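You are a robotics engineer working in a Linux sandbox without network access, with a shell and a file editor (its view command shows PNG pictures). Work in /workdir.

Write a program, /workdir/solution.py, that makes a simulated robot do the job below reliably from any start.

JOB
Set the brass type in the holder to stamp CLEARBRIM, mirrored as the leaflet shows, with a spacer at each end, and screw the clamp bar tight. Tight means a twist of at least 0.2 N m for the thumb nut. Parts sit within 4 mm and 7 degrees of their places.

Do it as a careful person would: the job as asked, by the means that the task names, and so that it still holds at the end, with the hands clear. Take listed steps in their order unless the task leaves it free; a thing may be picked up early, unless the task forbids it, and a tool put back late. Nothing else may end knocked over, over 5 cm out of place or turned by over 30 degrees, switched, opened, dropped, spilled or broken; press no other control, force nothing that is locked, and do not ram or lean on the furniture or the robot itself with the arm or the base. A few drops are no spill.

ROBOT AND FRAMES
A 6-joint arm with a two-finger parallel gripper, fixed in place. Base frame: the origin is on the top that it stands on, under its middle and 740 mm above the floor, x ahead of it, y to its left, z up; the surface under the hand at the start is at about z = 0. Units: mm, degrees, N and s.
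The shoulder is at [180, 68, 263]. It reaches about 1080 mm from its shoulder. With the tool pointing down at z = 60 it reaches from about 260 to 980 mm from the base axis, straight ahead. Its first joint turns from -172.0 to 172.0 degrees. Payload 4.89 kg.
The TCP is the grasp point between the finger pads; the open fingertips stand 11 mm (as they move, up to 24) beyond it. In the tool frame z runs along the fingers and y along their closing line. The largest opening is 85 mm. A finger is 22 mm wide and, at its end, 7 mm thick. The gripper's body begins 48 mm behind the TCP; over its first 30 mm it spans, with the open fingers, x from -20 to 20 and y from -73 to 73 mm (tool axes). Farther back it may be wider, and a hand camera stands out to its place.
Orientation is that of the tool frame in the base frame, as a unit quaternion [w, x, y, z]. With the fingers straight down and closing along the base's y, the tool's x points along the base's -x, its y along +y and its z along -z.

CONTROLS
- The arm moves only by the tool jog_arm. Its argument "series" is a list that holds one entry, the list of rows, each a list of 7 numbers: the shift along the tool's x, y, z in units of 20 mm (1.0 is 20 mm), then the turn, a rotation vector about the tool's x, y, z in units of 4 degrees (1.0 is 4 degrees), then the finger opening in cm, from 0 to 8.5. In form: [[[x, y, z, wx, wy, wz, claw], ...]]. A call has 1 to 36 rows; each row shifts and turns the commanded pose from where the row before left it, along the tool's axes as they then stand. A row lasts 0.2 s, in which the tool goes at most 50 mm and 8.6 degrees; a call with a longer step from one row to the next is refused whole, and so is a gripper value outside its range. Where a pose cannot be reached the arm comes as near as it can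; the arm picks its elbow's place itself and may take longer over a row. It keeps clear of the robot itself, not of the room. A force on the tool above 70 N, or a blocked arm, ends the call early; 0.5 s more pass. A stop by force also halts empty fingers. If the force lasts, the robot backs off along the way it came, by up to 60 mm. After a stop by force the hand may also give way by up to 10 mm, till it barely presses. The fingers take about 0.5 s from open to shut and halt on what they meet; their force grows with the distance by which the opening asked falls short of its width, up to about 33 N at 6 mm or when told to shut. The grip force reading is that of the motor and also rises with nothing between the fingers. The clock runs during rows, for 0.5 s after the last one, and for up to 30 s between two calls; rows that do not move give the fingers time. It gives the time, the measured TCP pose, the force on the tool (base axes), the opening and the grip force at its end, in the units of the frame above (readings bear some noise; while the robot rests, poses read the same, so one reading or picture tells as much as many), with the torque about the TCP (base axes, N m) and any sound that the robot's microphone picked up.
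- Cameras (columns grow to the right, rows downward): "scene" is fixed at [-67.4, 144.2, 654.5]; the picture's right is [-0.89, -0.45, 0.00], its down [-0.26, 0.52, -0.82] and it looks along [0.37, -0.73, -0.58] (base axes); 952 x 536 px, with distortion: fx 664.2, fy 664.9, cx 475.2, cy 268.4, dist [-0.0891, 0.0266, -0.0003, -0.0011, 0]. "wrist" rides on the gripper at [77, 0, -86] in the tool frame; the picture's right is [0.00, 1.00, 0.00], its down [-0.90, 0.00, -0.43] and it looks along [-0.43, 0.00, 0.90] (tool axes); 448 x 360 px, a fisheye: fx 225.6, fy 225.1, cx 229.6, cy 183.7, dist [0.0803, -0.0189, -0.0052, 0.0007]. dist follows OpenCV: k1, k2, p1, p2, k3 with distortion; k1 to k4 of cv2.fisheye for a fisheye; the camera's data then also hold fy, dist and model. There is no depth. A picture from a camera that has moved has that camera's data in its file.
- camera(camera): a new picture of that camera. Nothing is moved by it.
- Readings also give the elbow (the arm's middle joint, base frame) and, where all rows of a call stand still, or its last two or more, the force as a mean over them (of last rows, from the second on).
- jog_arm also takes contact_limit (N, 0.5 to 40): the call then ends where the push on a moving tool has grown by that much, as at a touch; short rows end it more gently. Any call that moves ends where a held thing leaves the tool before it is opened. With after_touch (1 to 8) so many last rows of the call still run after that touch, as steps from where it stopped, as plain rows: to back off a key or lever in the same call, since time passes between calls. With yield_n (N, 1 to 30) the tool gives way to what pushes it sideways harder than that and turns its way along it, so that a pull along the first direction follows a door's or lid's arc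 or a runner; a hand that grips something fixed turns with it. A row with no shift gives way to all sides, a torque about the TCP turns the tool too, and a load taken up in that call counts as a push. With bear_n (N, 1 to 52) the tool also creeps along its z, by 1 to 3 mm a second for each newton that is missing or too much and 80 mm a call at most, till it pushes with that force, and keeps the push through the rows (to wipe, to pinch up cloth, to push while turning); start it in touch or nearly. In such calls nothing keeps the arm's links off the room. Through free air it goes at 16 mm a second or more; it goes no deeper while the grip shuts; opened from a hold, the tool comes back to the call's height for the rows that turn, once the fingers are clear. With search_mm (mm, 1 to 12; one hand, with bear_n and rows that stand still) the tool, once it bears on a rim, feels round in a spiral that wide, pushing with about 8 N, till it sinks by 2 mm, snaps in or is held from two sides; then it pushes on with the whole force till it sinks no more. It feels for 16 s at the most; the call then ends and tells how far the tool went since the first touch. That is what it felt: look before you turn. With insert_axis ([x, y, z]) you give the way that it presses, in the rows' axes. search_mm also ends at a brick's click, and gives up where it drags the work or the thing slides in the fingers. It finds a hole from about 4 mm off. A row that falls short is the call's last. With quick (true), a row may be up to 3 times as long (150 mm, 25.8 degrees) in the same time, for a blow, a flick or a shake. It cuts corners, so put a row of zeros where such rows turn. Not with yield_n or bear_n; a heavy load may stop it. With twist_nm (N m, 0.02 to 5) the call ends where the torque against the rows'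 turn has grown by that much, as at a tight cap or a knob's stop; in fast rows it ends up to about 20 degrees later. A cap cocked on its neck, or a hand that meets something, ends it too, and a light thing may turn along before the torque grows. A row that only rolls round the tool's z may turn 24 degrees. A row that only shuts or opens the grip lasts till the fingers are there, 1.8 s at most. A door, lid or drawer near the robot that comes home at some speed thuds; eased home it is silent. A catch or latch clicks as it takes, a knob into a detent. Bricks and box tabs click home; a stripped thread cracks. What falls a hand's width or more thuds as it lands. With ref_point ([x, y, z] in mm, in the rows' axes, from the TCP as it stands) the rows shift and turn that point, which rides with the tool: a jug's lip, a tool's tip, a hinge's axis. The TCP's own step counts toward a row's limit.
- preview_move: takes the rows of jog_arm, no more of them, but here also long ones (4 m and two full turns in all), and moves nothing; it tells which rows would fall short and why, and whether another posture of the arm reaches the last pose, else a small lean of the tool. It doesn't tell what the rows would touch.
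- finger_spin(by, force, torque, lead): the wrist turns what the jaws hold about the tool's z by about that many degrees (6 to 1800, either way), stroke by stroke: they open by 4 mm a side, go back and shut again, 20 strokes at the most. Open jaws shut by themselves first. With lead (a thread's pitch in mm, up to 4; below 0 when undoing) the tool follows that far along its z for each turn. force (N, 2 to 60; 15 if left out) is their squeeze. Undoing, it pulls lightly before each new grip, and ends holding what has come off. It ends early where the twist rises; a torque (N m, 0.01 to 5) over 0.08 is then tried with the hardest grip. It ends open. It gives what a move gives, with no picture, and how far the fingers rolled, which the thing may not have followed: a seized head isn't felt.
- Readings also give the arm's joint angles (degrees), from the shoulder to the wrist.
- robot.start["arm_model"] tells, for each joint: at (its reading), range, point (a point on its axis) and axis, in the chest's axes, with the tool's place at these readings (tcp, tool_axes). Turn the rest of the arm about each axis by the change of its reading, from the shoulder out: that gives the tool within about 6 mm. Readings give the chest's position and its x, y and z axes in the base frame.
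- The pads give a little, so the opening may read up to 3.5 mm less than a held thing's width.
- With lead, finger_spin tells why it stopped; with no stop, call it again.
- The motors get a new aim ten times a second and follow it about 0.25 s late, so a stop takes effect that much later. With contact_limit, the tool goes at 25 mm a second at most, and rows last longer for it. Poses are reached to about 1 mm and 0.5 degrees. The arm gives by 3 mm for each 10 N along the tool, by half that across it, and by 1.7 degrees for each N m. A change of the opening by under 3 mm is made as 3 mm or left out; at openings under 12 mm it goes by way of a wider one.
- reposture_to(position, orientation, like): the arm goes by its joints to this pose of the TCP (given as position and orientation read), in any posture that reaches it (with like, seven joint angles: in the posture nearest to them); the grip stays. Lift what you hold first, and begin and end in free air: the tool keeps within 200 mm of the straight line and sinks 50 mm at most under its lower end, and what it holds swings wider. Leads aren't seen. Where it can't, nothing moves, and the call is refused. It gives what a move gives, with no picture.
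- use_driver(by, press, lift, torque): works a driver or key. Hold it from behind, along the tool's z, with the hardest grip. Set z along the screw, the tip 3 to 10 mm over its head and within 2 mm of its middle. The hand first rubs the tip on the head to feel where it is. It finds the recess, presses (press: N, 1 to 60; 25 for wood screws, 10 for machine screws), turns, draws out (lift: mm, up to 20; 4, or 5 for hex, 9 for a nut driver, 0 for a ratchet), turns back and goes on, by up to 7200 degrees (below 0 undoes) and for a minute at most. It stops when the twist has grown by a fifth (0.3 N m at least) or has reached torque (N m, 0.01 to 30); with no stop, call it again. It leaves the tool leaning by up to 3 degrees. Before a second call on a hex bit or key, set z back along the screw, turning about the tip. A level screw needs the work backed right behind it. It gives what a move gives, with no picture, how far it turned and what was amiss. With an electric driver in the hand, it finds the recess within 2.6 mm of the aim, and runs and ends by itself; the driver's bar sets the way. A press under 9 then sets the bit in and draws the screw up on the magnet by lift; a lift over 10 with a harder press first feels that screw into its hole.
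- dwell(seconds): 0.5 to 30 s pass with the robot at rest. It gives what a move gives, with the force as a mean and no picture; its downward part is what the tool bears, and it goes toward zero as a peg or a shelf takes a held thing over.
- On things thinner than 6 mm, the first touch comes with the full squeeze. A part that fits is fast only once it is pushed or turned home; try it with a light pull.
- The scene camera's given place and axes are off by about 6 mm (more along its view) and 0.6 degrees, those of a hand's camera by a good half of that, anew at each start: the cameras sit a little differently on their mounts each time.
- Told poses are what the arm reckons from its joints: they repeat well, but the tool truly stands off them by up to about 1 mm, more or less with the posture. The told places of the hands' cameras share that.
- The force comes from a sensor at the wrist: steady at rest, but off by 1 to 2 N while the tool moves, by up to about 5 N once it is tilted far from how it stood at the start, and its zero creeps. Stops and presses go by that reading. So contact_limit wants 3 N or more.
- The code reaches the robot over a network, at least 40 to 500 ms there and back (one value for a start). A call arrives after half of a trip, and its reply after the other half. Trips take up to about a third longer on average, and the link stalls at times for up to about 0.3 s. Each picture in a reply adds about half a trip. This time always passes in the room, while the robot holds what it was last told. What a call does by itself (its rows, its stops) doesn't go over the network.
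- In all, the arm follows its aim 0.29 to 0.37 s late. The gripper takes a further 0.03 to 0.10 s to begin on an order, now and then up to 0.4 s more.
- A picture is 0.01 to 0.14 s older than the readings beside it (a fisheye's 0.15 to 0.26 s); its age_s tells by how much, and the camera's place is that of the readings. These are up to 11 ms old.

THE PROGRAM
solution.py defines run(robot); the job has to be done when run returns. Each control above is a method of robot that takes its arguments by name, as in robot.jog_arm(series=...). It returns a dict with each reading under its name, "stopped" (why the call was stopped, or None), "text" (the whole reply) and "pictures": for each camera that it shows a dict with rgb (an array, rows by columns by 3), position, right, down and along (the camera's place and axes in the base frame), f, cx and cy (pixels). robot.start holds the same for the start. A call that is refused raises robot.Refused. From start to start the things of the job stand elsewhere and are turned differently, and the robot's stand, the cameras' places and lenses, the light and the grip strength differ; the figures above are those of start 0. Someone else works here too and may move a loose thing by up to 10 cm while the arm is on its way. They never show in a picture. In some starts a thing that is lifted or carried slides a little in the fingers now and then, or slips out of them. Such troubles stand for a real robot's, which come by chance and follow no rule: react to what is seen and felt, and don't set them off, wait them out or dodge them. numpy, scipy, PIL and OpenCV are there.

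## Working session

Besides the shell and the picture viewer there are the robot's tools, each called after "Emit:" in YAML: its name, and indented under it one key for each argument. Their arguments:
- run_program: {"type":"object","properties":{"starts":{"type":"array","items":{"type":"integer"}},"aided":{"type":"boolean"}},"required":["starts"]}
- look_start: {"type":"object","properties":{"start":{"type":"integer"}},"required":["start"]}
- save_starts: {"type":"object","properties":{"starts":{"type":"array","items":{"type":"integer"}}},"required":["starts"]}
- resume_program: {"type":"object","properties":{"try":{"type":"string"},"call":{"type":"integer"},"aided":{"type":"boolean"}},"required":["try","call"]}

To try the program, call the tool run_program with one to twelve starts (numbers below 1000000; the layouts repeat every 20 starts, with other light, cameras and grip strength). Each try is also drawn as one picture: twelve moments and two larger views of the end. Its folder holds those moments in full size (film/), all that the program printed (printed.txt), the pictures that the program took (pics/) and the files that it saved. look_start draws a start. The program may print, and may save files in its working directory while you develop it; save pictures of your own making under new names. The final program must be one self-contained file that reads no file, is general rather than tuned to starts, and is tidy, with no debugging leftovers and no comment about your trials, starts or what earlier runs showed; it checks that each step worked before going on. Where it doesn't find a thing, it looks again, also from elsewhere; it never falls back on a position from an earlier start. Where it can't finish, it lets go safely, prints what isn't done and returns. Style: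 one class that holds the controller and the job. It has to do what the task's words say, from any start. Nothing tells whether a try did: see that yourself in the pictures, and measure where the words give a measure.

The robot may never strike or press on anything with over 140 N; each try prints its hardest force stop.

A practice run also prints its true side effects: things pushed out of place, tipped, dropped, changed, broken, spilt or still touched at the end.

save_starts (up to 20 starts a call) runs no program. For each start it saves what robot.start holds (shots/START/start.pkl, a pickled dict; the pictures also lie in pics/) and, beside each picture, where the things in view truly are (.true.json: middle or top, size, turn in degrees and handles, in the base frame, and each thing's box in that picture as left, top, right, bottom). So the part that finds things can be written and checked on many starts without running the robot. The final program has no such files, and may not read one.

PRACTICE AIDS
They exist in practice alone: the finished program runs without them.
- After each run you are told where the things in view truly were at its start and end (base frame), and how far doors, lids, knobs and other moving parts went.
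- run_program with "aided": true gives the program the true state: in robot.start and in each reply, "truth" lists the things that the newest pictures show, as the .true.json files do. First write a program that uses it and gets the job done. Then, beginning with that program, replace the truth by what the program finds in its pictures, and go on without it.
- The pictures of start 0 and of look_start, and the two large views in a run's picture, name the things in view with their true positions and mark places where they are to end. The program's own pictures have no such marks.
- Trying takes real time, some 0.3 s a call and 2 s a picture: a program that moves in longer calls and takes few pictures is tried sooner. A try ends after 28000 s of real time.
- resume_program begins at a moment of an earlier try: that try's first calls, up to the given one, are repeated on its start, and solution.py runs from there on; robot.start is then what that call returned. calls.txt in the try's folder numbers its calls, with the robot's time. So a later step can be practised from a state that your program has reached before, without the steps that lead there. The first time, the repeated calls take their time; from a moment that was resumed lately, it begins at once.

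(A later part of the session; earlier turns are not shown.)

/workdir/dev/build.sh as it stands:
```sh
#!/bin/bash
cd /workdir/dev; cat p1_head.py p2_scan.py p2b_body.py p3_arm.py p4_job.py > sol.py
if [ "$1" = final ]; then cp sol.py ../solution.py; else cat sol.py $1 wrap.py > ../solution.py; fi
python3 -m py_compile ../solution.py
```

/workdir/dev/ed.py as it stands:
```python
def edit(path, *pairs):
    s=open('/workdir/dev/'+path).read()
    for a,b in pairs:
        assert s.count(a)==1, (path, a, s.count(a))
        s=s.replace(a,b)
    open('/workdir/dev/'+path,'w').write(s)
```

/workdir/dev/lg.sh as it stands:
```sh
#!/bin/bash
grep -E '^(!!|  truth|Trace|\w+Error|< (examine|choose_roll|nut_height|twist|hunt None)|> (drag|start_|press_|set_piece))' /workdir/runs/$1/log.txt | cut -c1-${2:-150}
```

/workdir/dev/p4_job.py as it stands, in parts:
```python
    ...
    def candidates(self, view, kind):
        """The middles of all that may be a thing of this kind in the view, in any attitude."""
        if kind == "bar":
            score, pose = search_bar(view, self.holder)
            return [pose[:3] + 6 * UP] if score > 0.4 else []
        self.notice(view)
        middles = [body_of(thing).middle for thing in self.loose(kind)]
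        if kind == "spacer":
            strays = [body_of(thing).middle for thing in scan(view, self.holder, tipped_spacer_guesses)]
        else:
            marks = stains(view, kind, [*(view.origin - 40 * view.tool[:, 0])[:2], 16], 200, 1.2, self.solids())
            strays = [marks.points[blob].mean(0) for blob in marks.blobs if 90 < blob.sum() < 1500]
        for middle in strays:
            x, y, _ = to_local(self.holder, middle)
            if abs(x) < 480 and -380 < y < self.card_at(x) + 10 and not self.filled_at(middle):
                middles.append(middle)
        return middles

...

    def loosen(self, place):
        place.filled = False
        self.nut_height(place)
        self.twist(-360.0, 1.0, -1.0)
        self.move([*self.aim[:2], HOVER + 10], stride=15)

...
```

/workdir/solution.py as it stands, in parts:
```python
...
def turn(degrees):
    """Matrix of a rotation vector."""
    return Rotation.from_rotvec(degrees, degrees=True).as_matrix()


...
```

```bash
cd /workdir/dev; n=$(grep -n "nut is not on its stud" ../runs/038_start138/log.txt | head -1 | cut -d: -f1); sed -n "$((n-48)),$((n+6))p" ../runs/038_start138/log.txt | cut -c1-230; ./lg.sh 038_start138 110; grep -E "^> (loosen|vacate|screw_down|lift|bear_down)" ../runs/038_start138/log.txt | cut -c1-100
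```

```text
> first_amiss [[<spacer [ 513.45 -239.84   17.9   180.05]> <C [ 530.45 -239.82   17.9   180.05]> <L [ 546.95 -239.81   17.9   180.05]> <E [ 562.45 -239.79   17.9   180.05]> <A [ 580.45 -239.78   17.9   180.05]> <R [ 598.95 -239.76
   #12 preview every row is in reach
   #13 jog_arm t=1937 [599.2, -235.9, 124.8] F [-0.8, 0.0, 0.3] Tz 0.02 gap 40.7  
   #14 jog_arm t=1940 [600.1, -260.5, 123.9] F [-1.8, 0.4, 0.6] Tz 0.03 gap 40.7  
   #15 jog_arm t=1941 [599.9, -297.0, 124.3] F [-1.2, 0.1, 0.0] Tz 0.03 gap 40.7  
   #16 view 0
   #17 view 1
   #18 preview every row is in reach
   #19 jog_arm t=1944 [599.3, -302.2, 124.3] F [-1.8, 0.0, 0.2] Tz 0.01 gap 40.7  
   #20 view 2
   #21 preview every row is in reach
   #22 jog_arm t=1947 [598.9, -260.4, 124.1] F [-1.2, -0.6, 0.0] Tz 0.0 gap 40.7  
   #23 jog_arm t=1953 [569.0, -177.6, 124.1] F [-0.8, 0.2, 0.6] Tz 0.01 gap 40.7  
   #24 view 3
< first_amiss <R [ 598.95 -239.76   17.9   180.05]> 
> loosen [<nut [ 471.33 -215.28   26.1   180.05]>] 
> nut_height [<nut [ 471.33 -215.28   26.1   180.05]>] 
   #25 jog_arm t=1961 [471.1, -215.3, 90.8] F [-0.8, 0.0, 0.3] Tz 0.03 gap 40.7  
   #26 jog_arm t=1963 [471.1, -215.3, 90.8] F [-0.7, -0.1, 0.3] Tz 0.02 gap 13.7  
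> touch_down [45.30 8.70] 
   #27 jog_arm{'contact_limit': 5} t=1965 [471.6, -215.3, 72.4] F [-1.4, 0.1, 0.6] Tz 0.04 gap 13.7  
   #28 jog_arm{'contact_limit': 3} t=1970 [470.7, -215.5, 63.1] F [-0.8, -0.3, 1.1] Tz 0.05 gap 13.7 stopped in row 22: the force on the tool changed by as much as was ask {'stopped in row 22': "the force on the tool changed by as
   #29 jog_arm{'contact_limit': 3} t=1972 [470.8, -215.5, 63.1] F [-0.7, -0.2, 0.9] Tz 0.03 gap 13.7 stopped in row 3: the force on the tool changed by as much as was aske {'stopped in row 3': "the force on the tool changed by as 
< touch_down -6.20 
   #30 jog_arm t=1973 [470.9, -215.6, 67.2] F [-1.4, 0.0, -0.3] Tz 0.0 gap 13.7  
   #31 jog_arm t=1974 [470.9, -215.5, 67.1] F [-1.2, 0.2, -0.2] Tz 0.0 gap 37.6  
   #32 jog_arm{'contact_limit': 5} t=1976 [471.0, -215.4, 55.1] F [-0.9, 0.3, 0.9] Tz 0.04 gap 37.6  
< nut_height 0.00 
> twist [-360.00 1.00 -1.00] 
   #33 finger_spin{'by': -360.0, 'force': 15, 'torque': 1.0, 'lead': -1.0} t=2002 [471.8, -215.2, 56.0] F [-1.0, 0.0, 0.3] Tz 0.01 gap 39.3  {'fingers rolled': -360.0, 'strokes': 3}
   #34 jog_arm t=2004 [471.8, -215.2, 56.0] F [-1.0, 0.0, 0.3] Tz 0.01 gap 35.9  
< twist False 
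   #35 jog_arm t=2005 [471.4, -214.8, 89.0] F [-0.7, -0.1, 0.0] Tz -0.01 gap 35.9  
< loosen None 
> loosen [<nut [ 728.93 -215.05   26.1   180.05]>] 
> nut_height [<nut [ 728.93 -215.05   26.1   180.05]>] 
   #36 jog_arm t=2011 [729.0, -214.6, 88.8] F [-1.6, -0.2, 0.4] Tz 0.01 gap 35.9  
   #37 jog_arm t=2012 [728.8, -214.7, 88.8] F [-1.6, 0.3, 0.3] Tz 0.01 gap 14.1  
> touch_down [45.30 8.70] 
   #38 jog_arm{'contact_limit': 5} t=2014 [728.5, -214.7, 71.8] F [-1.1, -0.2, 0.8] Tz 0.05 gap 14.1  
   #39 jog_arm{'contact_limit': 3} t=2020 [728.6, -214.4, 60.3] F [-0.7, 0.1, 0.6] Tz 0.04 gap 14.1  
< touch_down -inf 
   #40 jog_arm t=2022 [728.6, -214.5, 64.2] F [-0.9, -0.2, 0.5] Tz 0.0 gap 14.1  
   #41 jog_arm t=2023 [728.6, -214.5, 64.2] F [-0.9, -0.3, 0.4] Tz 0.01 gap 38.0  
> vacate [<nut [ 728.93 -215.05   26.1   180.05]>] 
> lose [nut [ 728.93 -215.05   26.1   180.05]] {'shift': True}
< lose None 
< vacate None 
!! Mishap: the nut is not on its stud
> let_go [] 
   #42 jog_arm t=2024 [728.8, -214.2, 78.1] F [-0.7, -0.2, -0.2] Tz -0.01 gap 38.0  
< let_go None 
> advance [] 
> retrieve [] 
> hunt [nut [ 728.93 -215.05   26.1 ]] 
< nut_height 0.00 
< twist False 
!! Mishap: the nut is not on its stud
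< examine <nut [ 805.89 -240.51    7.19] up [ 0.  0. -1.]> 
< choose_roll <nut [ 803.4  -245.97   11.26] -114.54 60 -30.00 37 [ 4.07 -0.    6.8 ] 5.18> 
< examine <nut [ 754.8  -129.51   12.17] up [-1. -0.  0.]> 
< choose_roll <nut [ 757.04 -135.07    7.05] -68.00 -30 60.00 38 [ 5.12  0.   12.5 ] -3.98> 
< examine <nut [ 749.5  -131.37    6.86] up [0. 0. 1.]> 
< examine <spacer [ 684.96 -239.44   27.78] up [0. 0. 1.]> 
< choose_roll <spacer [ 688.96 -239.44   31.3 ] -179.91 0 0.00 33 [-4.   -0.   13.02] -4.87> 
< examine <spacer [ 630.67 -129.85    9.65] up [0. 0. 1.]> 
< examine <M [ 665.21 -239.21   30.46] up [0. 0. 1.]> 
< choose_roll <M [ 667.21 -239.21   29.8 ] 0.18 0 0.00 33 [ 2.    0.   10.84] -5.58> 
< examine <M [ 569.98 -130.88   12.57] up [0. 0. 1.]> 
< examine <I [ 647.67 -239.08   30.49] up [0. 0. 1.]> 
< choose_roll <I [ 653.67 -239.06   29.8 ] -179.79 0 0.00 33 [-6.   -0.   10.81] -5.58> 
< examine <I [660.62 -70.11  12.18] up [0. 0. 1.]> 
< examine <R [ 632.87 -239.05   30.63] up [0. 0. 1.]> 
< choose_roll <R [ 636.87 -239.04   31.3 ] 0.25 0 0.00 33 [ 4.    0.   12.17] -5.70> 
< examine <R [ 510.84 -130.17   12.45] up [0. 0. 1.]> 
< examine <B [ 616.39 -237.77   33.66] up [0.16 0.38 0.91]> 
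< choose_roll <B [ 620.39 -237.57   29.8 ] 2.91 0 10.05 40 [4.61 0.   8.39] -2.69> 
< examine <B [599.71 -68.43  12.47] up [0. 0. 1.]> 
!! Mishap: the B in the row had moved
> set_piece [<B [ 615.95 -239.75   17.9   180.05]>] 
> set_piece [<R [ 632.95 -239.73   17.9   180.05]>] 
> set_piece [<I [ 647.45 -239.72   17.9   180.05]>] 
> set_piece [<M [ 664.95 -239.7    17.9   180.05]>] 
> set_piece [<spacer [ 684.45 -239.69   17.9   180.05]>] 
< nut_height 1.00 
< twist True 
< nut_height 0.10 
< twist True 
> start_nut [<nut [ 728.93 -215.05   26.1   180.05]>] 
< nut_height 6.20 
< twist False 
< nut_height 3.60 
< twist False 
< nut_height 0.90 
< twist True 
< nut_height 0.00 
< twist True 
!! CLEARBRIM is set and clamped.
> loosen [<nut [ 471.33 -215.28   26.1   180.05]>] 
> loosen [<nut [ 728.93 -215.05   26.1   180.05]>] 
> vacate [<nut [ 728.93 -215.05   26.1   180.05]>] 
> lift [<nut [ 805.89 -240.51    7.19] up [ 0.  0. -1.]> <nut [ 803.4  -245.97   11.26] -114.54 60 -
> lift [<nut [ 754.8  -129.51   12.17] up [-1. -0.  0.]> <nut [ 757.04 -135.07    7.05] -68.00 -30 6
> vacate [<spacer [ 684.45 -239.69   17.9   180.05]>] 
> lift [<spacer [ 684.96 -239.44   27.78] up [0. 0. 1.]> <spacer [ 688.96 -239.44   31.3 ] -179.91 0
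> vacate [<M [ 664.95 -239.7    17.9   180.05]>] 
> lift [<M [ 665.21 -239.21   30.46] up [0. 0. 1.]> <M [ 667.21 -239.21   29.8 ] 0.18 0 0.00 33 [ 2.
> vacate [<I [ 647.45 -239.72   17.9   180.05]>] 
> lift [<I [ 647.67 -239.08   30.49] up [0. 0. 1.]> <I [ 653.67 -239.06   29.8 ] -179.79 0 0.00 33 [
> vacate [<R [ 632.95 -239.73   17.9   180.05]>] 
> lift [<R [ 632.87 -239.05   30.63] up [0. 0. 1.]> <R [ 636.87 -239.04   31.3 ] 0.25 0 0.00 33 [ 4.
> vacate [<B [ 615.95 -239.75   17.9   180.05]>] 
> lift [<B [ 616.39 -237.77   33.66] up [0.16 0.38 0.91]> <B [ 620.39 -237.57   29.8 ] 2.91 0 10.05 
> screw_down [<nut [ 471.33 -215.28   26.1   180.05]>] 
> screw_down [<nut [ 728.93 -215.05   26.1   180.05]>] 
```

```bash
cd /workdir/dev; sed -i 's/filled_at/occupied/g' p3_arm.py p4_job.py wrap.py; python3 - <<'EOF'
from ed import edit
edit('p4_job.py',
('''    def loosen(self, place):
''','''    def loosen(self, place):
        """Backs a tight nut off by one turn."""
'''))
EOF
./build.sh final; mkdir -p bak5; cp p*.py bak5/; awk 'length>120' ../solution.py; wc -l ../solution.py; python3 -m pyflakes ../solution.py 2>/dev/null; sed -n '/def set_piece/,/def start_bar/p;/def loosen/,$p' ../solution.py
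```

```text
1722 ../solution.py
    def set_piece(self, place):
        """Brings a type or spacer into the slot from the front and slides it to the back wall and its neighbour."""
        last, bar = place is self.places[-4], self.places[-3]
        self.take(place)
        in_front = to_local(self.holder, self.aim)[1] < -60
        self.carry(self.beside(place, [-4, -75, 0]), CARRY_LOW if in_front else CARRY)
        self.check_hold()
        floor = self.carry(self.beside(place, [-4, -0.5 if bar.started else -1.5, 0]), CARRY_LOW)
        self.check_hold()
        if last:
            if not self.feel(self.ahead([8.5, 0, 0])):
                raise RuntimeError("the last letter was not felt")
            self.move(self.ahead([-1.0, 0, 0]))
        if self.touch_down(floor) > 6:
            self.bear_down(4)
        if abs(self.tip[2] - floor) > 2:
            raise RuntimeError(f"the {place.kind} did not reach the slot's floor")
        self.move(self.ahead([0, 0, 0.6]))
        self.feel(self.ahead([0, 5, 0]))
        self.move(self.ahead([0, -0.6, 0]))
        self.feel(self.ahead([3 if last else 8.5, 0, 0]))
        self.move(self.ahead([-0.1, 0.7, -0.5]))
        self.release()
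        self.confirm(place)

    def sits(self, view, place):
        """Whether the view shows the right thing, the right way round, in this place."""
        pose, score = fit_thing([view], place.kind, place.pose)
        turned = abs(pose[3] - place.pose[3]) * (place.kind != "nut")
        recognised = score > (0.86 if place.kind in STROKES else 0.5)
        return recognised and math.dist(pose[:2], place.pose[:2]) < 2.6 and turned < 4

    def shows(self, place):
        """Checks a place from where the hand is and, failing that, from two other sides."""
        x, y, _ = to_local(self.holder, place.pose[:3])
        for station in (None, (x, y - 15, 100, -90), (x + 30, y + 15, 100, 90)):
            if station:
                self.go_look(*station)
            if self.sits(self.look(), place):
                return True
        return False

    def confirm(self, place):
        if not self.shows(place):
            self.vacate(place)
            raise RuntimeError(f"the {place.kind} does not sit in its place")
        place.started = place.filled = True

    def vacate(self, place):
        """Notes that the part has to come out of this place again."""
        place.started = place.filled = False
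        self.lose(place.kind, place.pose, shift=True)

    def first_amiss(self, places):
        self.go_look(0, -10, 100, -90)
        view = self.look()
        doubtful = (place for place in places if place.filled and not self.sits(view, place))
        return next((place for place in doubtful if not self.shows(place)), None)

    def check_row(self, row):
        """Checks the pieces set so far; where one is amiss, the clamp is eased and the row taken out up to it."""
        amiss = self.first_amiss(row)
        if amiss is None:
            return
        for place in self.places[-2:]:
            if place.filled:
                self.loosen(place)
        for place in row[::-1]:
            if place.filled:
                self.vacate(place)
                self.retrieve()
            if place is amiss:
                raise RuntimeError(f"the {place.kind} in the row had moved")

    def start_bar(self, place):
    def loosen(self, place):
        """Backs a tight nut off by one turn."""
        place.filled = False
        self.nut_height(place)
        self.twist(-360.0, 1.0, -1.0)
        self.move([*self.aim[:2], HOVER + 10], stride=15)

    def advance(self):
        """Does what is left of the job."""
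        if not self.places:
            self.find_holder()
            self.calibrate()
            self.list_places()
            self.survey()
        *row, bar, right, left = self.places
        if self.lost and self.lost.kind == "bar" and row[-1].filled and self.shows(bar):
            self.lost, bar.started = None, True
        if self.lost:
            self.retrieve()
        if bar.started and not bar.filled:
            self.press_bar(bar)
        if row[0].filled:
            self.check_row(row)
        for place in row:
            if not place.filled:
                self.set_piece(place)
        if not bar.filled:
            self.check_row(row)
            self.start_bar(bar)
            self.press_bar(bar)
        for place in (right, left):
            if not place.started:
                self.start_nut(place)
            if not place.filled:
                self.screw_down(place)
        self.check_row(row)

    def let_go(self):
        """Sets down what the hand holds and gets the hand free."""
        if self.held and self.accept(self.robot.dwell(seconds=0.6))["finger_gap"] > 8:
            self.move([*self.aim[:2], max(self.aim[2], CARRY + self.held.hold[2])], stride=10)
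            self.put_aside()
        if self.held:
            self.lose(self.held.kind, self.tip)
            self.held = None
        if self.gap < 25:
            self.open_to(max(self.reply["finger_gap"] + 6, 25))
        self.move([*self.aim[:2], max(self.aim[2], HOVER)], stride=10)

    def succeeds(self, step):
        try:
            step()
        except (RuntimeError, ValueError, self.robot.Refused) as error:
            print(f"Mishap: {error}")
            return False
        return True

    def work(self):
        """Does the job; after a mishap, frees the hand and goes on from how things stand."""
        for _ in range(MISHAPS):
            if self.succeeds(self.let_go) and self.succeeds(self.advance):
                break
        else:
            self.succeeds(self.let_go)
        undone = [place.kind for place in self.places if not place.filled] if self.places else ["every part"]
        if undone:
            print(f"Not done. Not in its place or not tight: {', '.join(undone)}.")
        else:
            print(f"{WORD} is set and clamped.")


def run(robot):
    Typesetter(robot).work()
```

Emit:
run_program:
  starts: [140,141,142,143,144,145,146,147,152,153,154,158]

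```text
start 140: the program ran to its end; ended at 2090 s after 1076 calls; force stops 0; side effects: none; picture: runs/039_start140/film.png
truly, at the start (base frame, mm): end spacer middle [331.0, -318.0, 10.0], turned -61.0 degrees; letter c type middle [159.0, -766.0, 12.0], turned -169.0 degrees; letter l type middle [124.0, -412.0, 12.0], turned 54.0 degrees; letter e type middle [238.0, -400.0, 12.0], turned 73.0 degrees; letter a type middle [316.0, -453.0, 12.0], turned -104.0 degrees; letter r type middle [123.0, -676.0, 12.0], turned -77.0 degrees; letter b type middle [126.0, -577.0, 12.0], turned -30.0 degrees; letter r type middle [162.0, -877.0, 12.0], turned -149.0 degrees; letter i type middle [150.0, -481.0, 12.0], turned -74.0 degrees; letter m type middle [159.0, -631.0, 12.0], turned -93.0 degrees; end spacer middle [253.0, -792.0, 10.0], turned -39.0 degrees; clamp bar middle [54.0, -659.0, 6.0], turned -98.0 degrees; thumb nut middle [306.0, -877.0, 7.0], turned 108.0 degrees; thumb nut middle [305.0, -271.0, 7.0], turned 20.0 degrees; letter p type middle [135.0, -513.0, 12.0], turned -94.0 degrees; leaflet middle [522.0, -421.0, 133.0], turned -98.0 degrees
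truly, at the end (base frame, mm): end spacer middle [240.0, -516.0, 28.0], turned -90.0 degrees; letter c type middle [240.0, -670.0, 30.0], turned -90.0 degrees; letter l type middle [240.0, -653.0, 30.0], turned -90.0 degrees; letter e type middle [240.0, -638.0, 30.0], turned -90.0 degrees; letter a type middle [240.0, -620.0, 30.0], turned -90.0 degrees; letter r type middle [240.0, -601.0, 30.0], turned -90.0 degrees; letter b type middle [240.0, -584.0, 30.0], turned -90.0 degrees; letter r type middle [240.0, -567.0, 30.0], turned -90.0 degrees; letter i type middle [240.0, -553.0, 30.0], turned -90.0 degrees; letter m type middle [240.0, -535.0, 30.0], turned -90.0 degrees; end spacer middle [240.0, -687.0, 28.0], turned 90.0 degrees; clamp bar middle [216.0, -600.0, 20.0], turned -90.0 degrees; thumb nut middle [216.0, -729.0, 32.0], turned -14.0 degrees; thumb nut middle [216.0, -471.0, 32.0], turned -27.0 degrees; letter p type middle [135.0, -513.0, 12.0], turned -94.0 degrees; letter t type middle [195.0, -825.0, 12.0], turned -90.0 degrees
Mishap: the C slipped in the fingers
Mishap: the L slipped in the fingers
Mishap: the fingers closed beside the L
Mishap: the L is out of reach
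CLEARBRIM is set and clamped.

start 141: the program ran to its end; ended at 1775 s after 808 calls; force stops 0; side effects: none; picture: runs/039_start141/film.png
truly, at the start (base frame, mm): end spacer middle [685.0, -335.0, 10.0], turned -68.0 degrees; letter c type middle [369.0, -153.0, 12.0], turned 143.0 degrees; letter l type middle [738.0, -128.0, 12.0], turned -64.0 degrees; letter e type middle [743.0, -238.0, 12.0], turned -156.0 degrees; letter a type middle [795.0, -347.0, 12.0], turned -165.0 degrees; letter r type middle [472.0, -164.0, 12.0], turned 162.0 degrees; letter b type middle [509.0, -120.0, 12.0], turned -82.0 degrees; letter r type middle [423.0, -139.0, 12.0], turned 154.0 degrees; letter i type middle [751.0, -183.0, 12.0], turned 150.0 degrees; letter m type middle [531.0, -162.0, 12.0], turned 166.0 degrees; end spacer middle [290.0, -229.0, 10.0], turned 88.0 degrees; clamp bar middle [535.0, -38.0, 6.0], turned 171.0 degrees; thumb nut middle [256.0, -355.0, 7.0], turned -70.0 degrees; thumb nut middle [900.0, -337.0, 7.0], turned -174.0 degrees; proof card middle [320.0, -459.0, 72.0], turned -180.0 degrees; foil roll middle [50.0, -525.0, 40.0], turned -180.0 degrees
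truly, at the end (base frame, mm): end spacer middle [634.0, -240.0, 28.0], turned 0.0 degrees; letter c type middle [480.0, -240.0, 30.0], turned -180.0 degrees; letter l type middle [497.0, -240.0, 30.0], turned -180.0 degrees; letter e type middle [512.0, -240.0, 30.0], turned -180.0 degrees; letter a type middle [530.0, -240.0, 30.0], turned -180.0 degrees; letter r type middle [549.0, -240.0, 30.0], turned -180.0 degrees; letter b type middle [566.0, -240.0, 30.0], turned -180.0 degrees; letter r type middle [583.0, -240.0, 30.0], turned -180.0 degrees; letter i type middle [597.0, -240.0, 30.0], turned 180.0 degrees; letter m type middle [615.0, -240.0, 30.0], turned 180.0 degrees; end spacer middle [463.0, -240.0, 28.0], turned 0.0 degrees; clamp bar middle [550.0, -216.0, 20.0], turned 180.0 degrees; thumb nut middle [421.0, -216.0, 32.0], turned 25.0 degrees; thumb nut middle [679.0, -216.0, 32.0], turned -17.0 degrees; letter p type middle [637.0, -135.0, 12.0], turned 176.0 degrees; letter t type middle [325.0, -195.0, 12.0], turned -180.0 degrees
Mishap: the C slipped in the fingers
Mishap: the A did not reach the slot's floor
Mishap: the nut slipped in the fingers
CLEARBRIM is set and clamped.

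start 142: the program ran to its end; ended at 1171 s after 568 calls; force stops 0; side effects: none; picture: runs/039_start142/film.png
truly, at the start (base frame, mm): end spacer middle [772.0, -152.0, 10.0], turned -104.0 degrees; letter c type middle [586.0, -169.0, 12.0], turned -134.0 degrees; letter l type middle [733.0, -127.0, 12.0], turned 90.0 degrees; letter e type middle [708.0, -359.0, 12.0], turned -178.0 degrees; letter a type middle [795.0, -301.0, 12.0], turned -114.0 degrees; letter r type middle [535.0, -128.0, 12.0], turned 149.0 degrees; letter b type middle [637.0, -173.0, 12.0], turned -162.0 degrees; letter r type middle [452.0, -160.0, 12.0], turned -7.0 degrees; letter i type middle [754.0, -286.0, 12.0], turned 157.0 degrees; letter m type middle [580.0, -92.0, 12.0], turned -29.0 degrees; end spacer middle [298.0, -336.0, 10.0], turned 49.0 degrees; clamp bar middle [706.0, 10.0, 6.0], turned 18.0 degrees; thumb nut middle [377.0, -310.0, 7.0], turned 0.0 degrees; thumb nut middle [840.0, -110.0, 7.0], turned 152.0 degrees; proof card middle [370.0, -459.0, 72.0], turned -180.0 degrees; letter t type middle [375.0, -195.0, 12.0], turned -180.0 degrees
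truly, at the end (base frame, mm): end spacer middle [684.0, -240.0, 28.0], turned 0.0 degrees; letter c type middle [530.0, -240.0, 30.0], turned -180.0 degrees; letter l type middle [547.0, -240.0, 30.0], turned -180.0 degrees; letter e type middle [562.0, -240.0, 30.0], turned -180.0 degrees; letter a type middle [580.0, -240.0, 30.0], turned -180.0 degrees; letter r type middle [599.0, -240.0, 30.0], turned -180.0 degrees; letter b type middle [616.0, -240.0, 30.0], turned -180.0 degrees; letter r type middle [633.0, -240.0, 30.0], turned -180.0 degrees; letter i type middle [648.0, -240.0, 30.0], turned 180.0 degrees; letter m type middle [665.0, -240.0, 30.0], turned 180.0 degrees; end spacer middle [513.0, -240.0, 28.0], turned 0.0 degrees; clamp bar middle [600.0, -215.0, 20.0], turned 0.0 degrees; thumb nut middle [471.0, -216.0, 32.0], turned -89.0 degrees; thumb nut middle [729.0, -216.0, 32.0], turned -102.0 degrees; letter p type middle [687.0, -135.0, 12.0], turned 176.0 degrees; leaflet middle [763.0, -500.0, 133.0], turned 179.0 degrees
CLEARBRIM is set and clamped.

start 143: the program ran to its end; ended at 1435 s after 683 calls; force stops 0; side effects: none; picture: runs/039_start143/film.png
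truly, at the start (base frame, mm): end spacer middle [556.0, -765.0, 10.0], turned 173.0 degrees; letter c type middle [233.0, -408.0, 12.0], turned 162.0 degrees; letter l type middle [417.0, -736.0, 12.0], turned -64.0 degrees; letter e type middle [321.0, -755.0, 12.0], turned 125.0 degrees; letter a type middle [345.0, -837.0, 12.0], turned 21.0 degrees; letter r type middle [322.0, -485.0, 12.0], turned 30.0 degrees; letter b type middle [263.0, -484.0, 12.0], turned 159.0 degrees; letter r type middle [208.0, -455.0, 12.0], turned 73.0 degrees; letter i type middle [288.0, -780.0, 12.0], turned -76.0 degrees; letter m type middle [300.0, -527.0, 12.0], turned 145.0 degrees; end spacer middle [65.0, -528.0, 10.0], turned 169.0 degrees; clamp bar middle [388.0, -377.0, 6.0], turned 142.0 degrees; thumb nut middle [178.0, -280.0, 7.0], turned -58.0 degrees; thumb nut middle [533.0, -645.0, 7.0], turned -79.0 degrees
truly, at the end (base frame, mm): end spacer middle [314.0, -654.0, 28.0], turned 135.0 degrees; letter c type middle [205.0, -545.0, 30.0], turned 135.0 degrees; letter l type middle [217.0, -556.0, 30.0], turned 135.0 degrees; letter e type middle [228.0, -567.0, 30.0], turned 135.0 degrees; letter a type middle [240.0, -580.0, 30.0], turned 135.0 degrees; letter r type middle [253.0, -593.0, 30.0], turned 135.0 degrees; letter b type middle [266.0, -605.0, 30.0], turned 135.0 degrees; letter r type middle [278.0, -617.0, 30.0], turned 135.0 degrees; letter i type middle [288.0, -628.0, 30.0], turned 135.0 degrees; letter m type middle [300.0, -640.0, 30.0], turned 135.0 degrees; end spacer middle [193.0, -533.0, 28.0], turned -45.0 degrees; clamp bar middle [272.0, -577.0, 20.0], turned 135.0 degrees; thumb nut middle [181.0, -486.0, 32.0], turned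 1.0 degrees; thumb nut middle [363.0, -668.0, 32.0], turned 32.0 degrees; letter p type middle [390.0, -581.0, 12.0], turned 131.0 degrees; leaflet middle [198.0, -883.0, 133.0], turned 136.0 degrees
Mishap: the spacer did not reach the slot's floor
Mishap: the spacer slipped in the fingers
CLEARBRIM is set and clamped.

start 144: the program ran to its end; ended at 1802 s after 931 calls; force stops 0; side effects: none; picture: runs/039_start144/film.png
truly, at the start (base frame, mm): end spacer middle [217.0, 822.0, 10.0], turned -84.0 degrees; letter c type middle [33.0, 413.0, 12.0], turned -68.0 degrees; letter l type middle [60.0, 791.0, 12.0], turned 63.0 degrees; letter e type middle [55.0, 845.0, 12.0], turned -155.0 degrees; letter a type middle [244.0, 866.0, 12.0], turned -117.0 degrees; letter r type middle [74.0, 509.0, 12.0], turned -144.0 degrees; letter b type middle [27.0, 557.0, 12.0], turned -92.0 degrees; letter r type middle [187.0, 437.0, 12.0], turned 94.0 degrees; letter i type middle [116.0, 799.0, 12.0], turned 62.0 degrees; letter m type middle [24.0, 502.0, 12.0], turned -91.0 degrees; end spacer middle [169.0, 340.0, 10.0], turned 167.0 degrees; clamp bar middle [-36.0, 544.0, 6.0], turned -98.0 degrees; thumb nut middle [277.0, 582.0, 7.0], turned -47.0 degrees; thumb nut middle [-5.0, 812.0, 7.0], turned 91.0 degrees; proof card middle [359.0, 370.0, 72.0], turned -90.0 degrees; foil roll middle [425.0, 100.0, 40.0], turned -90.0 degrees
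truly, at the end (base frame, mm): end spacer middle [141.0, 684.0, 28.0], turned -90.0 degrees; letter c type middle [141.0, 530.0, 30.0], turned -90.0 degrees; letter l type middle [140.0, 547.0, 30.0], turned -90.0 degrees; letter e type middle [140.0, 562.0, 30.0], turned -90.0 degrees; letter a type middle [140.0, 580.0, 30.0], turned -90.0 degrees; letter r type middle [140.0, 633.0, 30.0], turned -90.0 degrees; letter b type middle [140.0, 615.0, 30.0], turned -90.0 degrees; letter r type middle [140.0, 598.0, 30.0], turned -90.0 degrees; letter i type middle [140.0, 647.0, 30.0], turned -90.0 degrees; letter m type middle [141.0, 665.0, 30.0], turned -90.0 degrees; end spacer middle [141.0, 513.0, 28.0], turned 90.0 degrees; clamp bar middle [116.0, 600.0, 20.0], turned -90.0 degrees; thumb nut middle [116.0, 471.0, 32.0], turned 119.0 degrees; thumb nut middle [116.0, 729.0, 32.0], turned 175.0 degrees; letter p type middle [35.0, 687.0, 12.0], turned -94.0 degrees; letter t type middle [95.0, 375.0, 12.0], turned -90.0 degrees
Mishap: the fingers did not close squarely on the spacer
Mishap: the fingers did not get round the E
Mishap: the R slipped in the fingers
CLEARBRIM is set and clamped.

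start 145: the program ran to its end; ended at 2257 s after 1225 calls; force stops 0; side effects: none; picture: runs/039_start145/film.png
truly, at the start (base frame, mm): end spacer middle [760.0, -327.0, 10.0], turned 177.0 degrees; letter c type middle [457.0, -90.0, 12.0], turned -107.0 degrees; letter l type middle [779.0, -61.0, 12.0], turned 159.0 degrees; letter e type middle [836.0, -227.0, 12.0], turned -13.0 degrees; letter a type middle [845.0, -324.0, 12.0], turned -58.0 degrees; letter r type middle [506.0, -139.0, 12.0], turned -169.0 degrees; letter b type middle [624.0, -159.0, 12.0], turned -166.0 degrees; letter r type middle [422.0, -175.0, 12.0], turned 154.0 degrees; letter i type middle [738.0, -163.0, 12.0], turned 5.0 degrees; letter m type middle [569.0, -176.0, 12.0], turned -173.0 degrees; end spacer middle [348.0, -113.0, 10.0], turned -155.0 degrees; clamp bar middle [595.0, 25.0, 6.0], turned 130.0 degrees; thumb nut middle [374.0, -274.0, 7.0], turned -80.0 degrees; thumb nut middle [900.0, -186.0, 7.0], turned 40.0 degrees
truly, at the end (base frame, mm): end spacer middle [513.0, -240.0, 28.0], turned -180.0 degrees; letter c type middle [530.0, -240.0, 30.0], turned -180.0 degrees; letter l type middle [547.0, -240.0, 30.0], turned -180.0 degrees; letter e type middle [562.0, -240.0, 30.0], turned -180.0 degrees; letter a type middle [580.0, -240.0, 30.0], turned -180.0 degrees; letter r type middle [599.0, -240.0, 30.0], turned -180.0 degrees; letter b type middle [616.0, -240.0, 30.0], turned -180.0 degrees; letter r type middle [633.0, -240.0, 30.0], turned -180.0 degrees; letter i type middle [648.0, -240.0, 30.0], turned -180.0 degrees; letter m type middle [665.0, -240.0, 30.0], turned -180.0 degrees; end spacer middle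 [684.0, -240.0, 28.0], turned -180.0 degrees; clamp bar middle [600.0, -216.0, 20.0], turned 180.0 degrees; thumb nut middle [471.0, -216.0, 32.0], turned 19.0 degrees; thumb nut middle [729.0, -216.0, 32.0], turned 120.0 degrees; letter p type middle [687.0, -135.0, 12.0], turned 176.0 degrees; leaflet middle [766.0, -485.0, 133.0], turned 177.0 degrees
Mishap: the bar did not go over the studs
Mishap: the B in the row had moved
CLEARBRIM is set and clamped.

start 146: the program ran to its end; ended at 2030 s after 1053 calls; force stops 0; side effects: none; picture: runs/039_start146/film.png
truly, at the start (base frame, mm): end spacer middle [544.0, -749.0, 10.0], turned 68.0 degrees; letter c type middle [191.0, -385.0, 12.0], turned -80.0 degrees; letter l type middle [423.0, -761.0, 12.0], turned -16.0 degrees; letter e type middle [284.0, -800.0, 12.0], turned -93.0 degrees; letter a type middle [389.0, -888.0, 12.0], turned -98.0 degrees; letter r type middle [281.0, -473.0, 12.0], turned 131.0 degrees; letter b type middle [371.0, -531.0, 12.0], turned -92.0 degrees; letter r type middle [149.0, -320.0, 12.0], turned 54.0 degrees; letter i type middle [453.0, -701.0, 12.0], turned -83.0 degrees; letter m type middle [304.0, -518.0, 12.0], turned -57.0 degrees; end spacer middle [72.0, -347.0, 10.0], turned -49.0 degrees; clamp bar middle [397.0, -415.0, 6.0], turned -26.0 degrees; thumb nut middle [259.0, -749.0, 7.0], turned -19.0 degrees; thumb nut middle [436.0, -603.0, 7.0], turned -11.0 degrees; letter p type middle [390.0, -581.0, 12.0], turned 131.0 degrees
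truly, at the end (base frame, mm): end spacer middle [314.0, -654.0, 28.0], turned -45.0 degrees; letter c type middle [205.0, -545.0, 30.0], turned 135.0 degrees; letter l type middle [217.0, -556.0, 30.0], turned 135.0 degrees; letter e type middle [228.0, -568.0, 30.0], turned 135.0 degrees; letter a type middle [240.0, -580.0, 30.0], turned 135.0 degrees; letter r type middle [253.0, -593.0, 30.0], turned 135.0 degrees; letter b type middle [265.0, -605.0, 30.0], turned 135.0 degrees; letter r type middle [278.0, -617.0, 30.0], turned 135.0 degrees; letter i type middle [288.0, -628.0, 30.0], turned -45.0 degrees; letter m type middle [300.0, -640.0, 30.0], turned 135.0 degrees; end spacer middle [193.0, -533.0, 28.0], turned -45.0 degrees; clamp bar middle [272.0, -577.0, 20.0], turned 135.0 degrees; thumb nut middle [181.0, -486.0, 32.0], turned 40.0 degrees; thumb nut middle [363.0, -668.0, 32.0], turned -87.0 degrees; letter p type middle [390.0, -581.0, 12.0], turned 131.0 degrees; leaflet middle [190.0, -907.0, 133.0], turned 133.0 degrees
Mishap: the R did not reach the slot's floor
Mishap: the M in the row had moved
Mishap: the bar slipped in the fingers
CLEARBRIM is set and clamped.

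start 147: the program ran to its end; ended at 1377 s after 897 calls; force stops 0; side effects: none; picture: runs/039_start147/film.png
truly, at the start (base frame, mm): end spacer middle [289.0, -242.0, 10.0], turned -169.0 degrees; letter c type middle [183.0, -670.0, 12.0], turned -23.0 degrees; letter l type middle [258.0, -343.0, 12.0], turned 24.0 degrees; letter e type middle [282.0, -293.0, 12.0], turned -5.0 degrees; letter a type middle [369.0, -399.0, 12.0], turned -177.0 degrees; letter r type middle [356.0, -496.0, 12.0], turned -134.0 degrees; letter b type middle [218.0, -607.0, 12.0], turned 179.0 degrees; letter r type middle [368.0, -704.0, 12.0], turned -82.0 degrees; letter i type middle [178.0, -420.0, 12.0], turned 98.0 degrees; letter m type middle [206.0, -543.0, 12.0], turned -63.0 degrees; end spacer middle [417.0, -823.0, 10.0], turned -166.0 degrees; clamp bar middle [88.0, -556.0, 6.0], turned -72.0 degrees; thumb nut middle [203.0, -830.0, 7.0], turned -3.0 degrees; thumb nut middle [154.0, -233.0, 7.0], turned -83.0 degrees; leaflet middle [525.0, -374.0, 133.0], turned -86.0 degrees; letter p type middle [185.0, -463.0, 12.0], turned -94.0 degrees
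truly, at the end (base frame, mm): end spacer middle [290.0, -466.0, 28.0], turned -90.0 degrees; letter c type middle [290.0, -620.0, 30.0], turned -90.0 degrees; letter l type middle [290.0, -603.0, 30.0], turned -90.0 degrees; letter e type middle [290.0, -588.0, 30.0], turned -90.0 degrees; letter a type middle [290.0, -570.0, 30.0], turned -90.0 degrees; letter r type middle [290.0, -551.0, 30.0], turned -90.0 degrees; letter b type middle [290.0, -534.0, 30.0], turned -90.0 degrees; letter r type middle [290.0, -517.0, 30.0], turned -90.0 degrees; letter i type middle [290.0, -503.0, 30.0], turned 90.0 degrees; letter m type middle [290.0, -485.0, 30.0], turned -90.0 degrees; end spacer middle [290.0, -637.0, 28.0], turned 90.0 degrees; clamp bar middle [266.0, -550.0, 20.0], turned -90.0 degrees; thumb nut middle [266.0, -679.0, 32.0], turned -112.0 degrees; thumb nut middle [266.0, -421.0, 32.0], turned -52.0 degrees; letter p type middle [185.0, -463.0, 12.0], turned -94.0 degrees; leaflet middle [525.0, -374.0, 133.0], turned -86.0 degrees
CLEARBRIM is set and clamped.

start 152: the program ran to its end; ended at 1301 s after 608 calls; force stops 0; side effects: none; picture: runs/039_start152/film.png
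truly, at the start (base frame, mm): end spacer middle [850.0, -411.0, 10.0], turned -162.0 degrees; letter c type middle [360.0, -192.0, 12.0], turned 152.0 degrees; letter l type middle [678.0, -117.0, 12.0], turned -171.0 degrees; letter e type middle [656.0, -363.0, 12.0], turned 107.0 degrees; letter a type middle [759.0, -377.0, 12.0], turned 35.0 degrees; letter r type middle [470.0, -165.0, 12.0], turned 90.0 degrees; letter b type middle [562.0, -217.0, 12.0], turned 154.0 degrees; letter r type middle [448.0, -398.0, 12.0], turned -134.0 degrees; letter i type middle [805.0, -335.0, 12.0], turned 109.0 degrees; letter m type middle [475.0, -223.0, 12.0], turned 155.0 degrees; end spacer middle [319.0, -391.0, 10.0], turned -158.0 degrees; clamp bar middle [461.0, -75.0, 6.0], turned 11.0 degrees; thumb nut middle [540.0, -376.0, 7.0], turned 141.0 degrees; thumb nut middle [896.0, -249.0, 7.0], turned -78.0 degrees
truly, at the end (base frame, mm): end spacer middle [634.0, -290.0, 28.0], turned -180.0 degrees; letter c type middle [480.0, -290.0, 30.0], turned -180.0 degrees; letter l type middle [497.0, -290.0, 30.0], turned -180.0 degrees; letter e type middle [512.0, -290.0, 30.0], turned -180.0 degrees; letter a type middle [530.0, -290.0, 30.0], turned -180.0 degrees; letter r type middle [583.0, -290.0, 30.0], turned -180.0 degrees; letter b type middle [566.0, -290.0, 30.0], turned -180.0 degrees; letter r type middle [549.0, -290.0, 30.0], turned -180.0 degrees; letter i type middle [597.0, -290.0, 30.0], turned 0.0 degrees; letter m type middle [615.0, -290.0, 30.0], turned -180.0 degrees; end spacer middle [463.0, -290.0, 28.0], turned 0.0 degrees; clamp bar middle [550.0, -266.0, 20.0], turned 0.0 degrees; thumb nut middle [421.0, -266.0, 32.0],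 turned -133.0 degrees; thumb nut middle [679.0, -266.0, 32.0], turned 16.0 degrees; letter p type middle [637.0, -185.0, 12.0], turned 176.0 degrees; letter t type middle [325.0, -245.0, 12.0], turned -180.0 degrees
CLEARBRIM is set and clamped.

start 153: the program ran to its end; ended at 5678 s after 3255 calls; force stops 0; side effects: none; picture: runs/039_start153/film.png
truly, at the start (base frame, mm): end spacer middle [817.0, -368.0, 10.0], turned -46.0 degrees; letter c type middle [270.0, -312.0, 12.0], turned -80.0 degrees; letter l type middle [705.0, -267.0, 12.0], turned 12.0 degrees; letter e type middle [747.0, -334.0, 12.0], turned 7.0 degrees; letter a type middle [583.0, -453.0, 12.0], turned 8.0 degrees; letter r type middle [322.0, -152.0, 12.0], turned -5.0 degrees; letter b type middle [547.0, -210.0, 12.0], turned 98.0 degrees; letter r type middle [231.0, -205.0, 12.0], turned -52.0 degrees; letter i type middle [701.0, -177.0, 12.0], turned 76.0 degrees; letter m type middle [511.0, -155.0, 12.0], turned 100.0 degrees; end spacer middle [162.0, -327.0, 10.0], turned 170.0 degrees; clamp bar middle [370.0, -59.0, 6.0], turned 159.0 degrees; thumb nut middle [317.0, -391.0, 7.0], turned -4.0 degrees; thumb nut middle [476.0, -395.0, 7.0], turned 70.0 degrees; proof card middle [270.0, -509.0, 72.0], turned -180.0 degrees; letter t type middle [275.0, -245.0, 12.0], turned -180.0 degrees
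truly, at the end (base frame, mm): end spacer middle [584.0, -290.0, 28.0], turned -180.0 degrees; letter c type middle [430.0, -290.0, 30.0], turned -180.0 degrees; letter l type middle [447.0, -290.0, 30.0], turned -180.0 degrees; letter e type middle [462.0, -290.0, 30.0], turned -180.0 degrees; letter a type middle [480.0, -290.0, 30.0], turned -180.0 degrees; letter r type middle [499.0, -290.0, 30.0], turned -180.0 degrees; letter b type middle [516.0, -290.0, 30.0], turned 180.0 degrees; letter r type middle [533.0, -290.0, 30.0], turned -180.0 degrees; letter i type middle [547.0, -290.0, 30.0], turned 0.0 degrees; letter m type middle [565.0, -290.0, 30.0], turned -180.0 degrees; end spacer middle [413.0, -290.0, 28.0], turned 0.0 degrees; clamp bar middle [500.0, -266.0, 20.0], turned 180.0 degrees; thumb nut middle [371.0, -266.0, 32.0], turned -95.0 degrees; thumb nut middle [629.0, -266.0, 32.0], turned -111.0 degrees; letter p type middle [587.0, -185.0, 12.0], turned 176.0 degrees; letter t type middle [275.0, -245.0, 12.0], turned -180.0 degrees
Mishap: the R was not picked up
Mishap: the R was not picked up
Mishap: the R was not picked up
Mishap: the R was not picked up
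Mishap: the R was not picked up
Mishap: the R was not picked up
Mishap: the R was not picked up
CLEARBRIM is set and clamped.

start 154: the program ran to its end; ended at 2104 s after 1078 calls; force stops 0; side effects: none; picture: runs/039_start154/film.png
truly, at the start (base frame, mm): end spacer middle [708.0, -287.0, 10.0], turned -46.0 degrees; letter c type middle [438.0, -296.0, 12.0], turned 39.0 degrees; letter l type middle [736.0, -219.0, 12.0], turned -134.0 degrees; letter e type middle [790.0, -170.0, 12.0], turned 133.0 degrees; letter a type middle [766.0, -342.0, 12.0], turned 16.0 degrees; letter r type middle [382.0, -173.0, 12.0], turned 164.0 degrees; letter b type middle [575.0, -173.0, 12.0], turned 31.0 degrees; letter r type middle [263.0, -161.0, 12.0], turned -23.0 degrees; letter i type middle [699.0, -142.0, 12.0], turned 50.0 degrees; letter m type middle [519.0, -131.0, 12.0], turned -157.0 degrees; end spacer middle [202.0, -184.0, 10.0], turned -150.0 degrees; clamp bar middle [576.0, 7.0, 6.0], turned -37.0 degrees; thumb nut middle [348.0, -59.0, 7.0], turned -106.0 degrees; thumb nut middle [767.0, -90.0, 7.0], turned -64.0 degrees; letter p type middle [637.0, -135.0, 12.0], turned 176.0 degrees; letter t type middle [325.0, -195.0, 12.0], turned -180.0 degrees
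truly, at the end (base frame, mm): end spacer middle [463.0, -240.0, 28.0], turned 180.0 degrees; letter c type middle [480.0, -240.0, 30.0], turned 180.0 degrees; letter l type middle [497.0, -240.0, 30.0], turned 180.0 degrees; letter e type middle [512.0, -240.0, 30.0], turned 180.0 degrees; letter a type middle [530.0, -240.0, 30.0], turned 180.0 degrees; letter r type middle [548.0, -240.0, 30.0], turned 180.0 degrees; letter b type middle [566.0, -240.0, 30.0], turned 180.0 degrees; letter r type middle [583.0, -240.0, 30.0], turned 180.0 degrees; letter i type middle [597.0, -240.0, 30.0], turned 0.0 degrees; letter m type middle [615.0, -240.0, 30.0], turned 180.0 degrees; end spacer middle [634.0, -240.0, 28.0], turned 0.0 degrees; clamp bar middle [550.0, -216.0, 20.0], turned 0.0 degrees; thumb nut middle [421.0, -216.0, 32.0], turned -113.0 degrees; thumb nut middle [679.0, -216.0, 32.0], turned -11.0 degrees; letter p type middle [637.0, -135.0, 12.0], turned 176.0 degrees; leaflet middle [691.0, -533.0, 133.0], turned 178.0 degrees
Mishap: the fingers did not get round the spacer
Mishap: the fingers did not get round the spacer
Mishap: the fingers did not get round the spacer
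Mishap: the fingers did not close squarely on the R
CLEARBRIM is set and clamped.

start 158: the program ran to its end; ended at 1533 s after 698 calls; force stops 0; side effects: none; picture: runs/039_start158/film.png
truly, at the start (base frame, mm): end spacer middle [807.0, -120.0, 10.0], turned -37.0 degrees; letter c type middle [485.0, -294.0, 12.0], turned -61.0 degrees; letter l type middle [789.0, -167.0, 12.0], turned 126.0 degrees; letter e type middle [701.0, -301.0, 12.0], turned -113.0 degrees; letter a type middle [783.0, -285.0, 12.0], turned -150.0 degrees; letter r type middle [452.0, -104.0, 12.0], turned -147.0 degrees; letter b type middle [546.0, -88.0, 12.0], turned -174.0 degrees; letter r type middle [304.0, -197.0, 12.0], turned 125.0 degrees; letter i type middle [729.0, -156.0, 12.0], turned 149.0 degrees; letter m type middle [601.0, -110.0, 12.0], turned -90.0 degrees; end spacer middle [373.0, -148.0, 10.0], turned 50.0 degrees; clamp bar middle [479.0, -13.0, 6.0], turned 169.0 degrees; thumb nut middle [360.0, -334.0, 7.0], turned 171.0 degrees; thumb nut middle [554.0, -307.0, 7.0], turned -122.0 degrees; letter p type middle [687.0, -135.0, 12.0], turned 176.0 degrees; letter t type middle [375.0, -195.0, 12.0], turned -180.0 degrees
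truly, at the end (base frame, mm): end spacer middle [684.0, -240.0, 28.0], turned 0.0 degrees; letter c type middle [530.0, -240.0, 30.0], turned -180.0 degrees; letter l type middle [547.0, -240.0, 30.0], turned -180.0 degrees; letter e type middle [562.0, -240.0, 30.0], turned -180.0 degrees; letter a type middle [580.0, -240.0, 30.0], turned -180.0 degrees; letter r type middle [598.0, -240.0, 30.0], turned -180.0 degrees; letter b type middle [616.0, -240.0, 30.0], turned -180.0 degrees; letter r type middle [633.0, -240.0, 30.0], turned -180.0 degrees; letter i type middle [647.0, -240.0, 30.0], turned -180.0 degrees; letter m type middle [665.0, -240.0, 30.0], turned -180.0 degrees; end spacer middle [513.0, -240.0, 28.0], turned 0.0 degrees; clamp bar middle [600.0, -216.0, 20.0], turned 0.0 degrees; thumb nut middle [729.0, -216.0, 32.0], turned 139.0 degrees; thumb nut middle [471.0, -216.0, 32.0], turned -49.0 degrees; letter p type middle [687.0, -135.0, 12.0], turned 176.0 degrees; leaflet middle [742.0, -516.0, 133.0], turned 178.0 degrees
Mishap: the A slipped in the fingers
Mishap: the nut slid in the fingers
CLEARBRIM is set and clamped.
```

View /workdir/runs/039_start153/film.png

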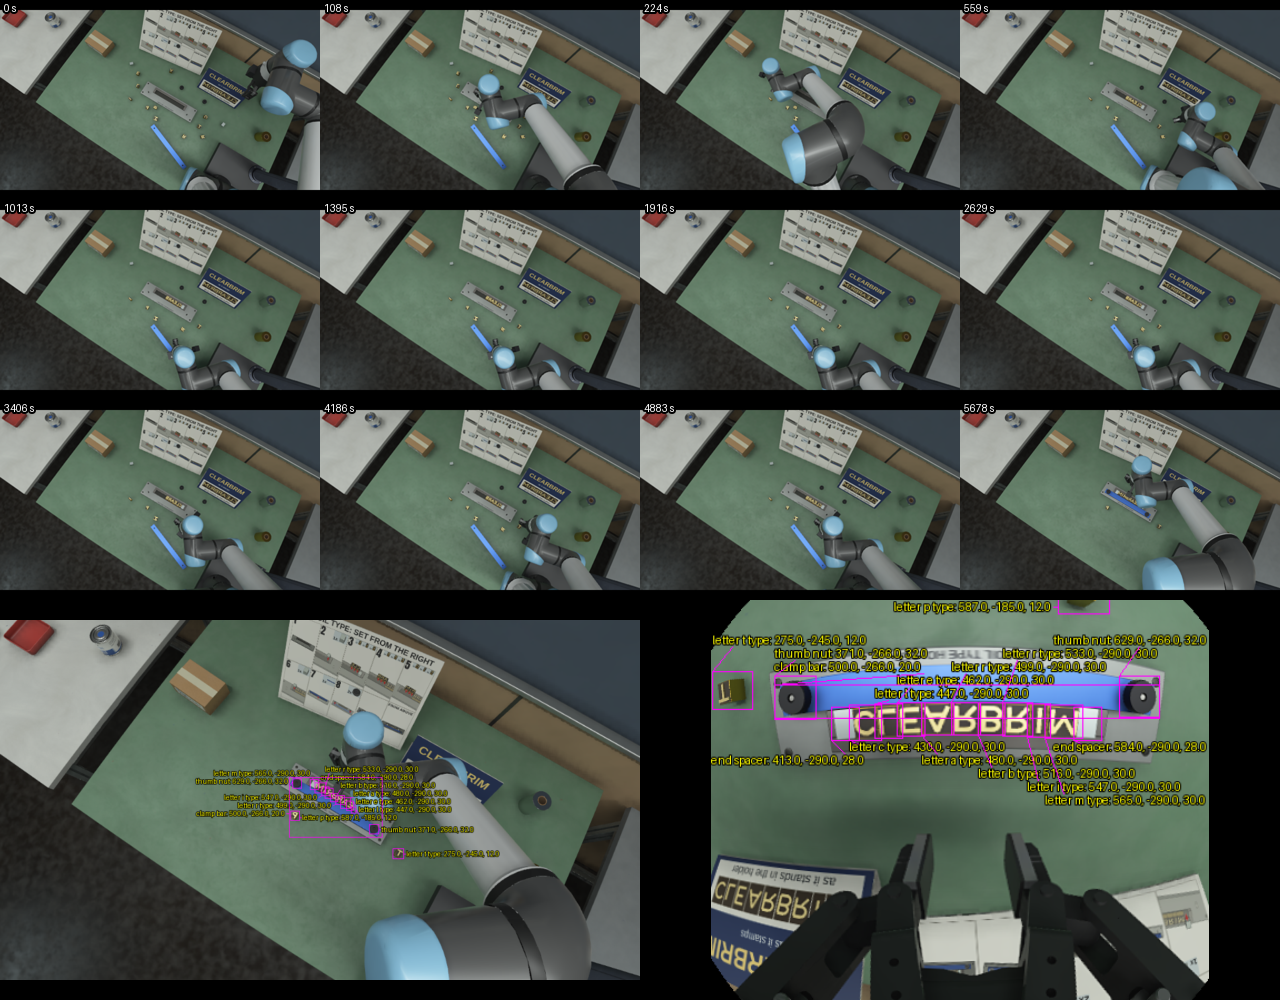

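```bash
cd /workdir/runs/039_start153; ls pics | wc -l; ls pics | sed -n '200,206p'; cat pics/$(ls pics | grep json | sed -n 100p) | head -c 600; sed -n '600,640p' calls.txt | tr '\n' ';'
```

```text
1764
1250_wrist.png
1253_wrist.json
1253_wrist.png
1256_wrist.json
1256_wrist.png
1259_wrist.json
1259_wrist.png
{"position": [244.5, -171.5, 175.2], "right": [1.0, 0.0041, 0.0012], "down": [0.0032, -0.9035, 0.4286], "along": [0.0029, -0.4286, -0.9035], "f": 225.6, "cx": 229.6, "cy": 183.7, "fy": 225.1, "dist": [0.0803, -0.0189, -0.0052, 0.0007], "model": "fisheye", "age_s": 0.21}600 989.3 s camera;601 989.5 s preview_move;602 991.6 s jog_arm;603 991.8 s camera;604 1013.4 s preview_move;605 1014.3 s jog_arm;606 1016.1 s jog_arm;607 1016.2 s camera;608 1020.9 s jog_arm;609 1021.1 s preview_move;610 1022.3 s jog_arm;611 1027.4 s jog_arm;612 1027.6 s camera;613 1030.8 s preview_move;614 1032.4 s jog_arm;615 1032.6 s camera;616 1032.8 s preview_move;617 1034.7 s jog_arm;618 1034.9 s camera;619 1035.1 s preview_move;620 1037.0 s jog_arm;621 1037.2 s camera;622 1037.4 s preview_move;623 1039.7 s jog_arm;624 1039.8 s camera;625 1040.0 s preview_move;626 1042.0 s jog_arm;627 1042.1 s camera;628 1042.4 s preview_move;629 1044.7 s jog_arm;630 1044.8 s camera;631 1045.0 s preview_move;632 1047.0 s jog_arm;633 1047.1 s camera;634 1047.3 s preview_move;635 1049.3 s jog_arm;636 1049.5 s camera;637 1069.9 s preview_move;638 1070.9 s jog_arm;639 1072.8 s jog_arm;640 1073.0 s camera;
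```

```bash
cd /workdir/dev; cat > x_e.py <<'EOF'
MAXCALLS=900
EOF
./build.sh x_e.py
```

```text
(no output)
```

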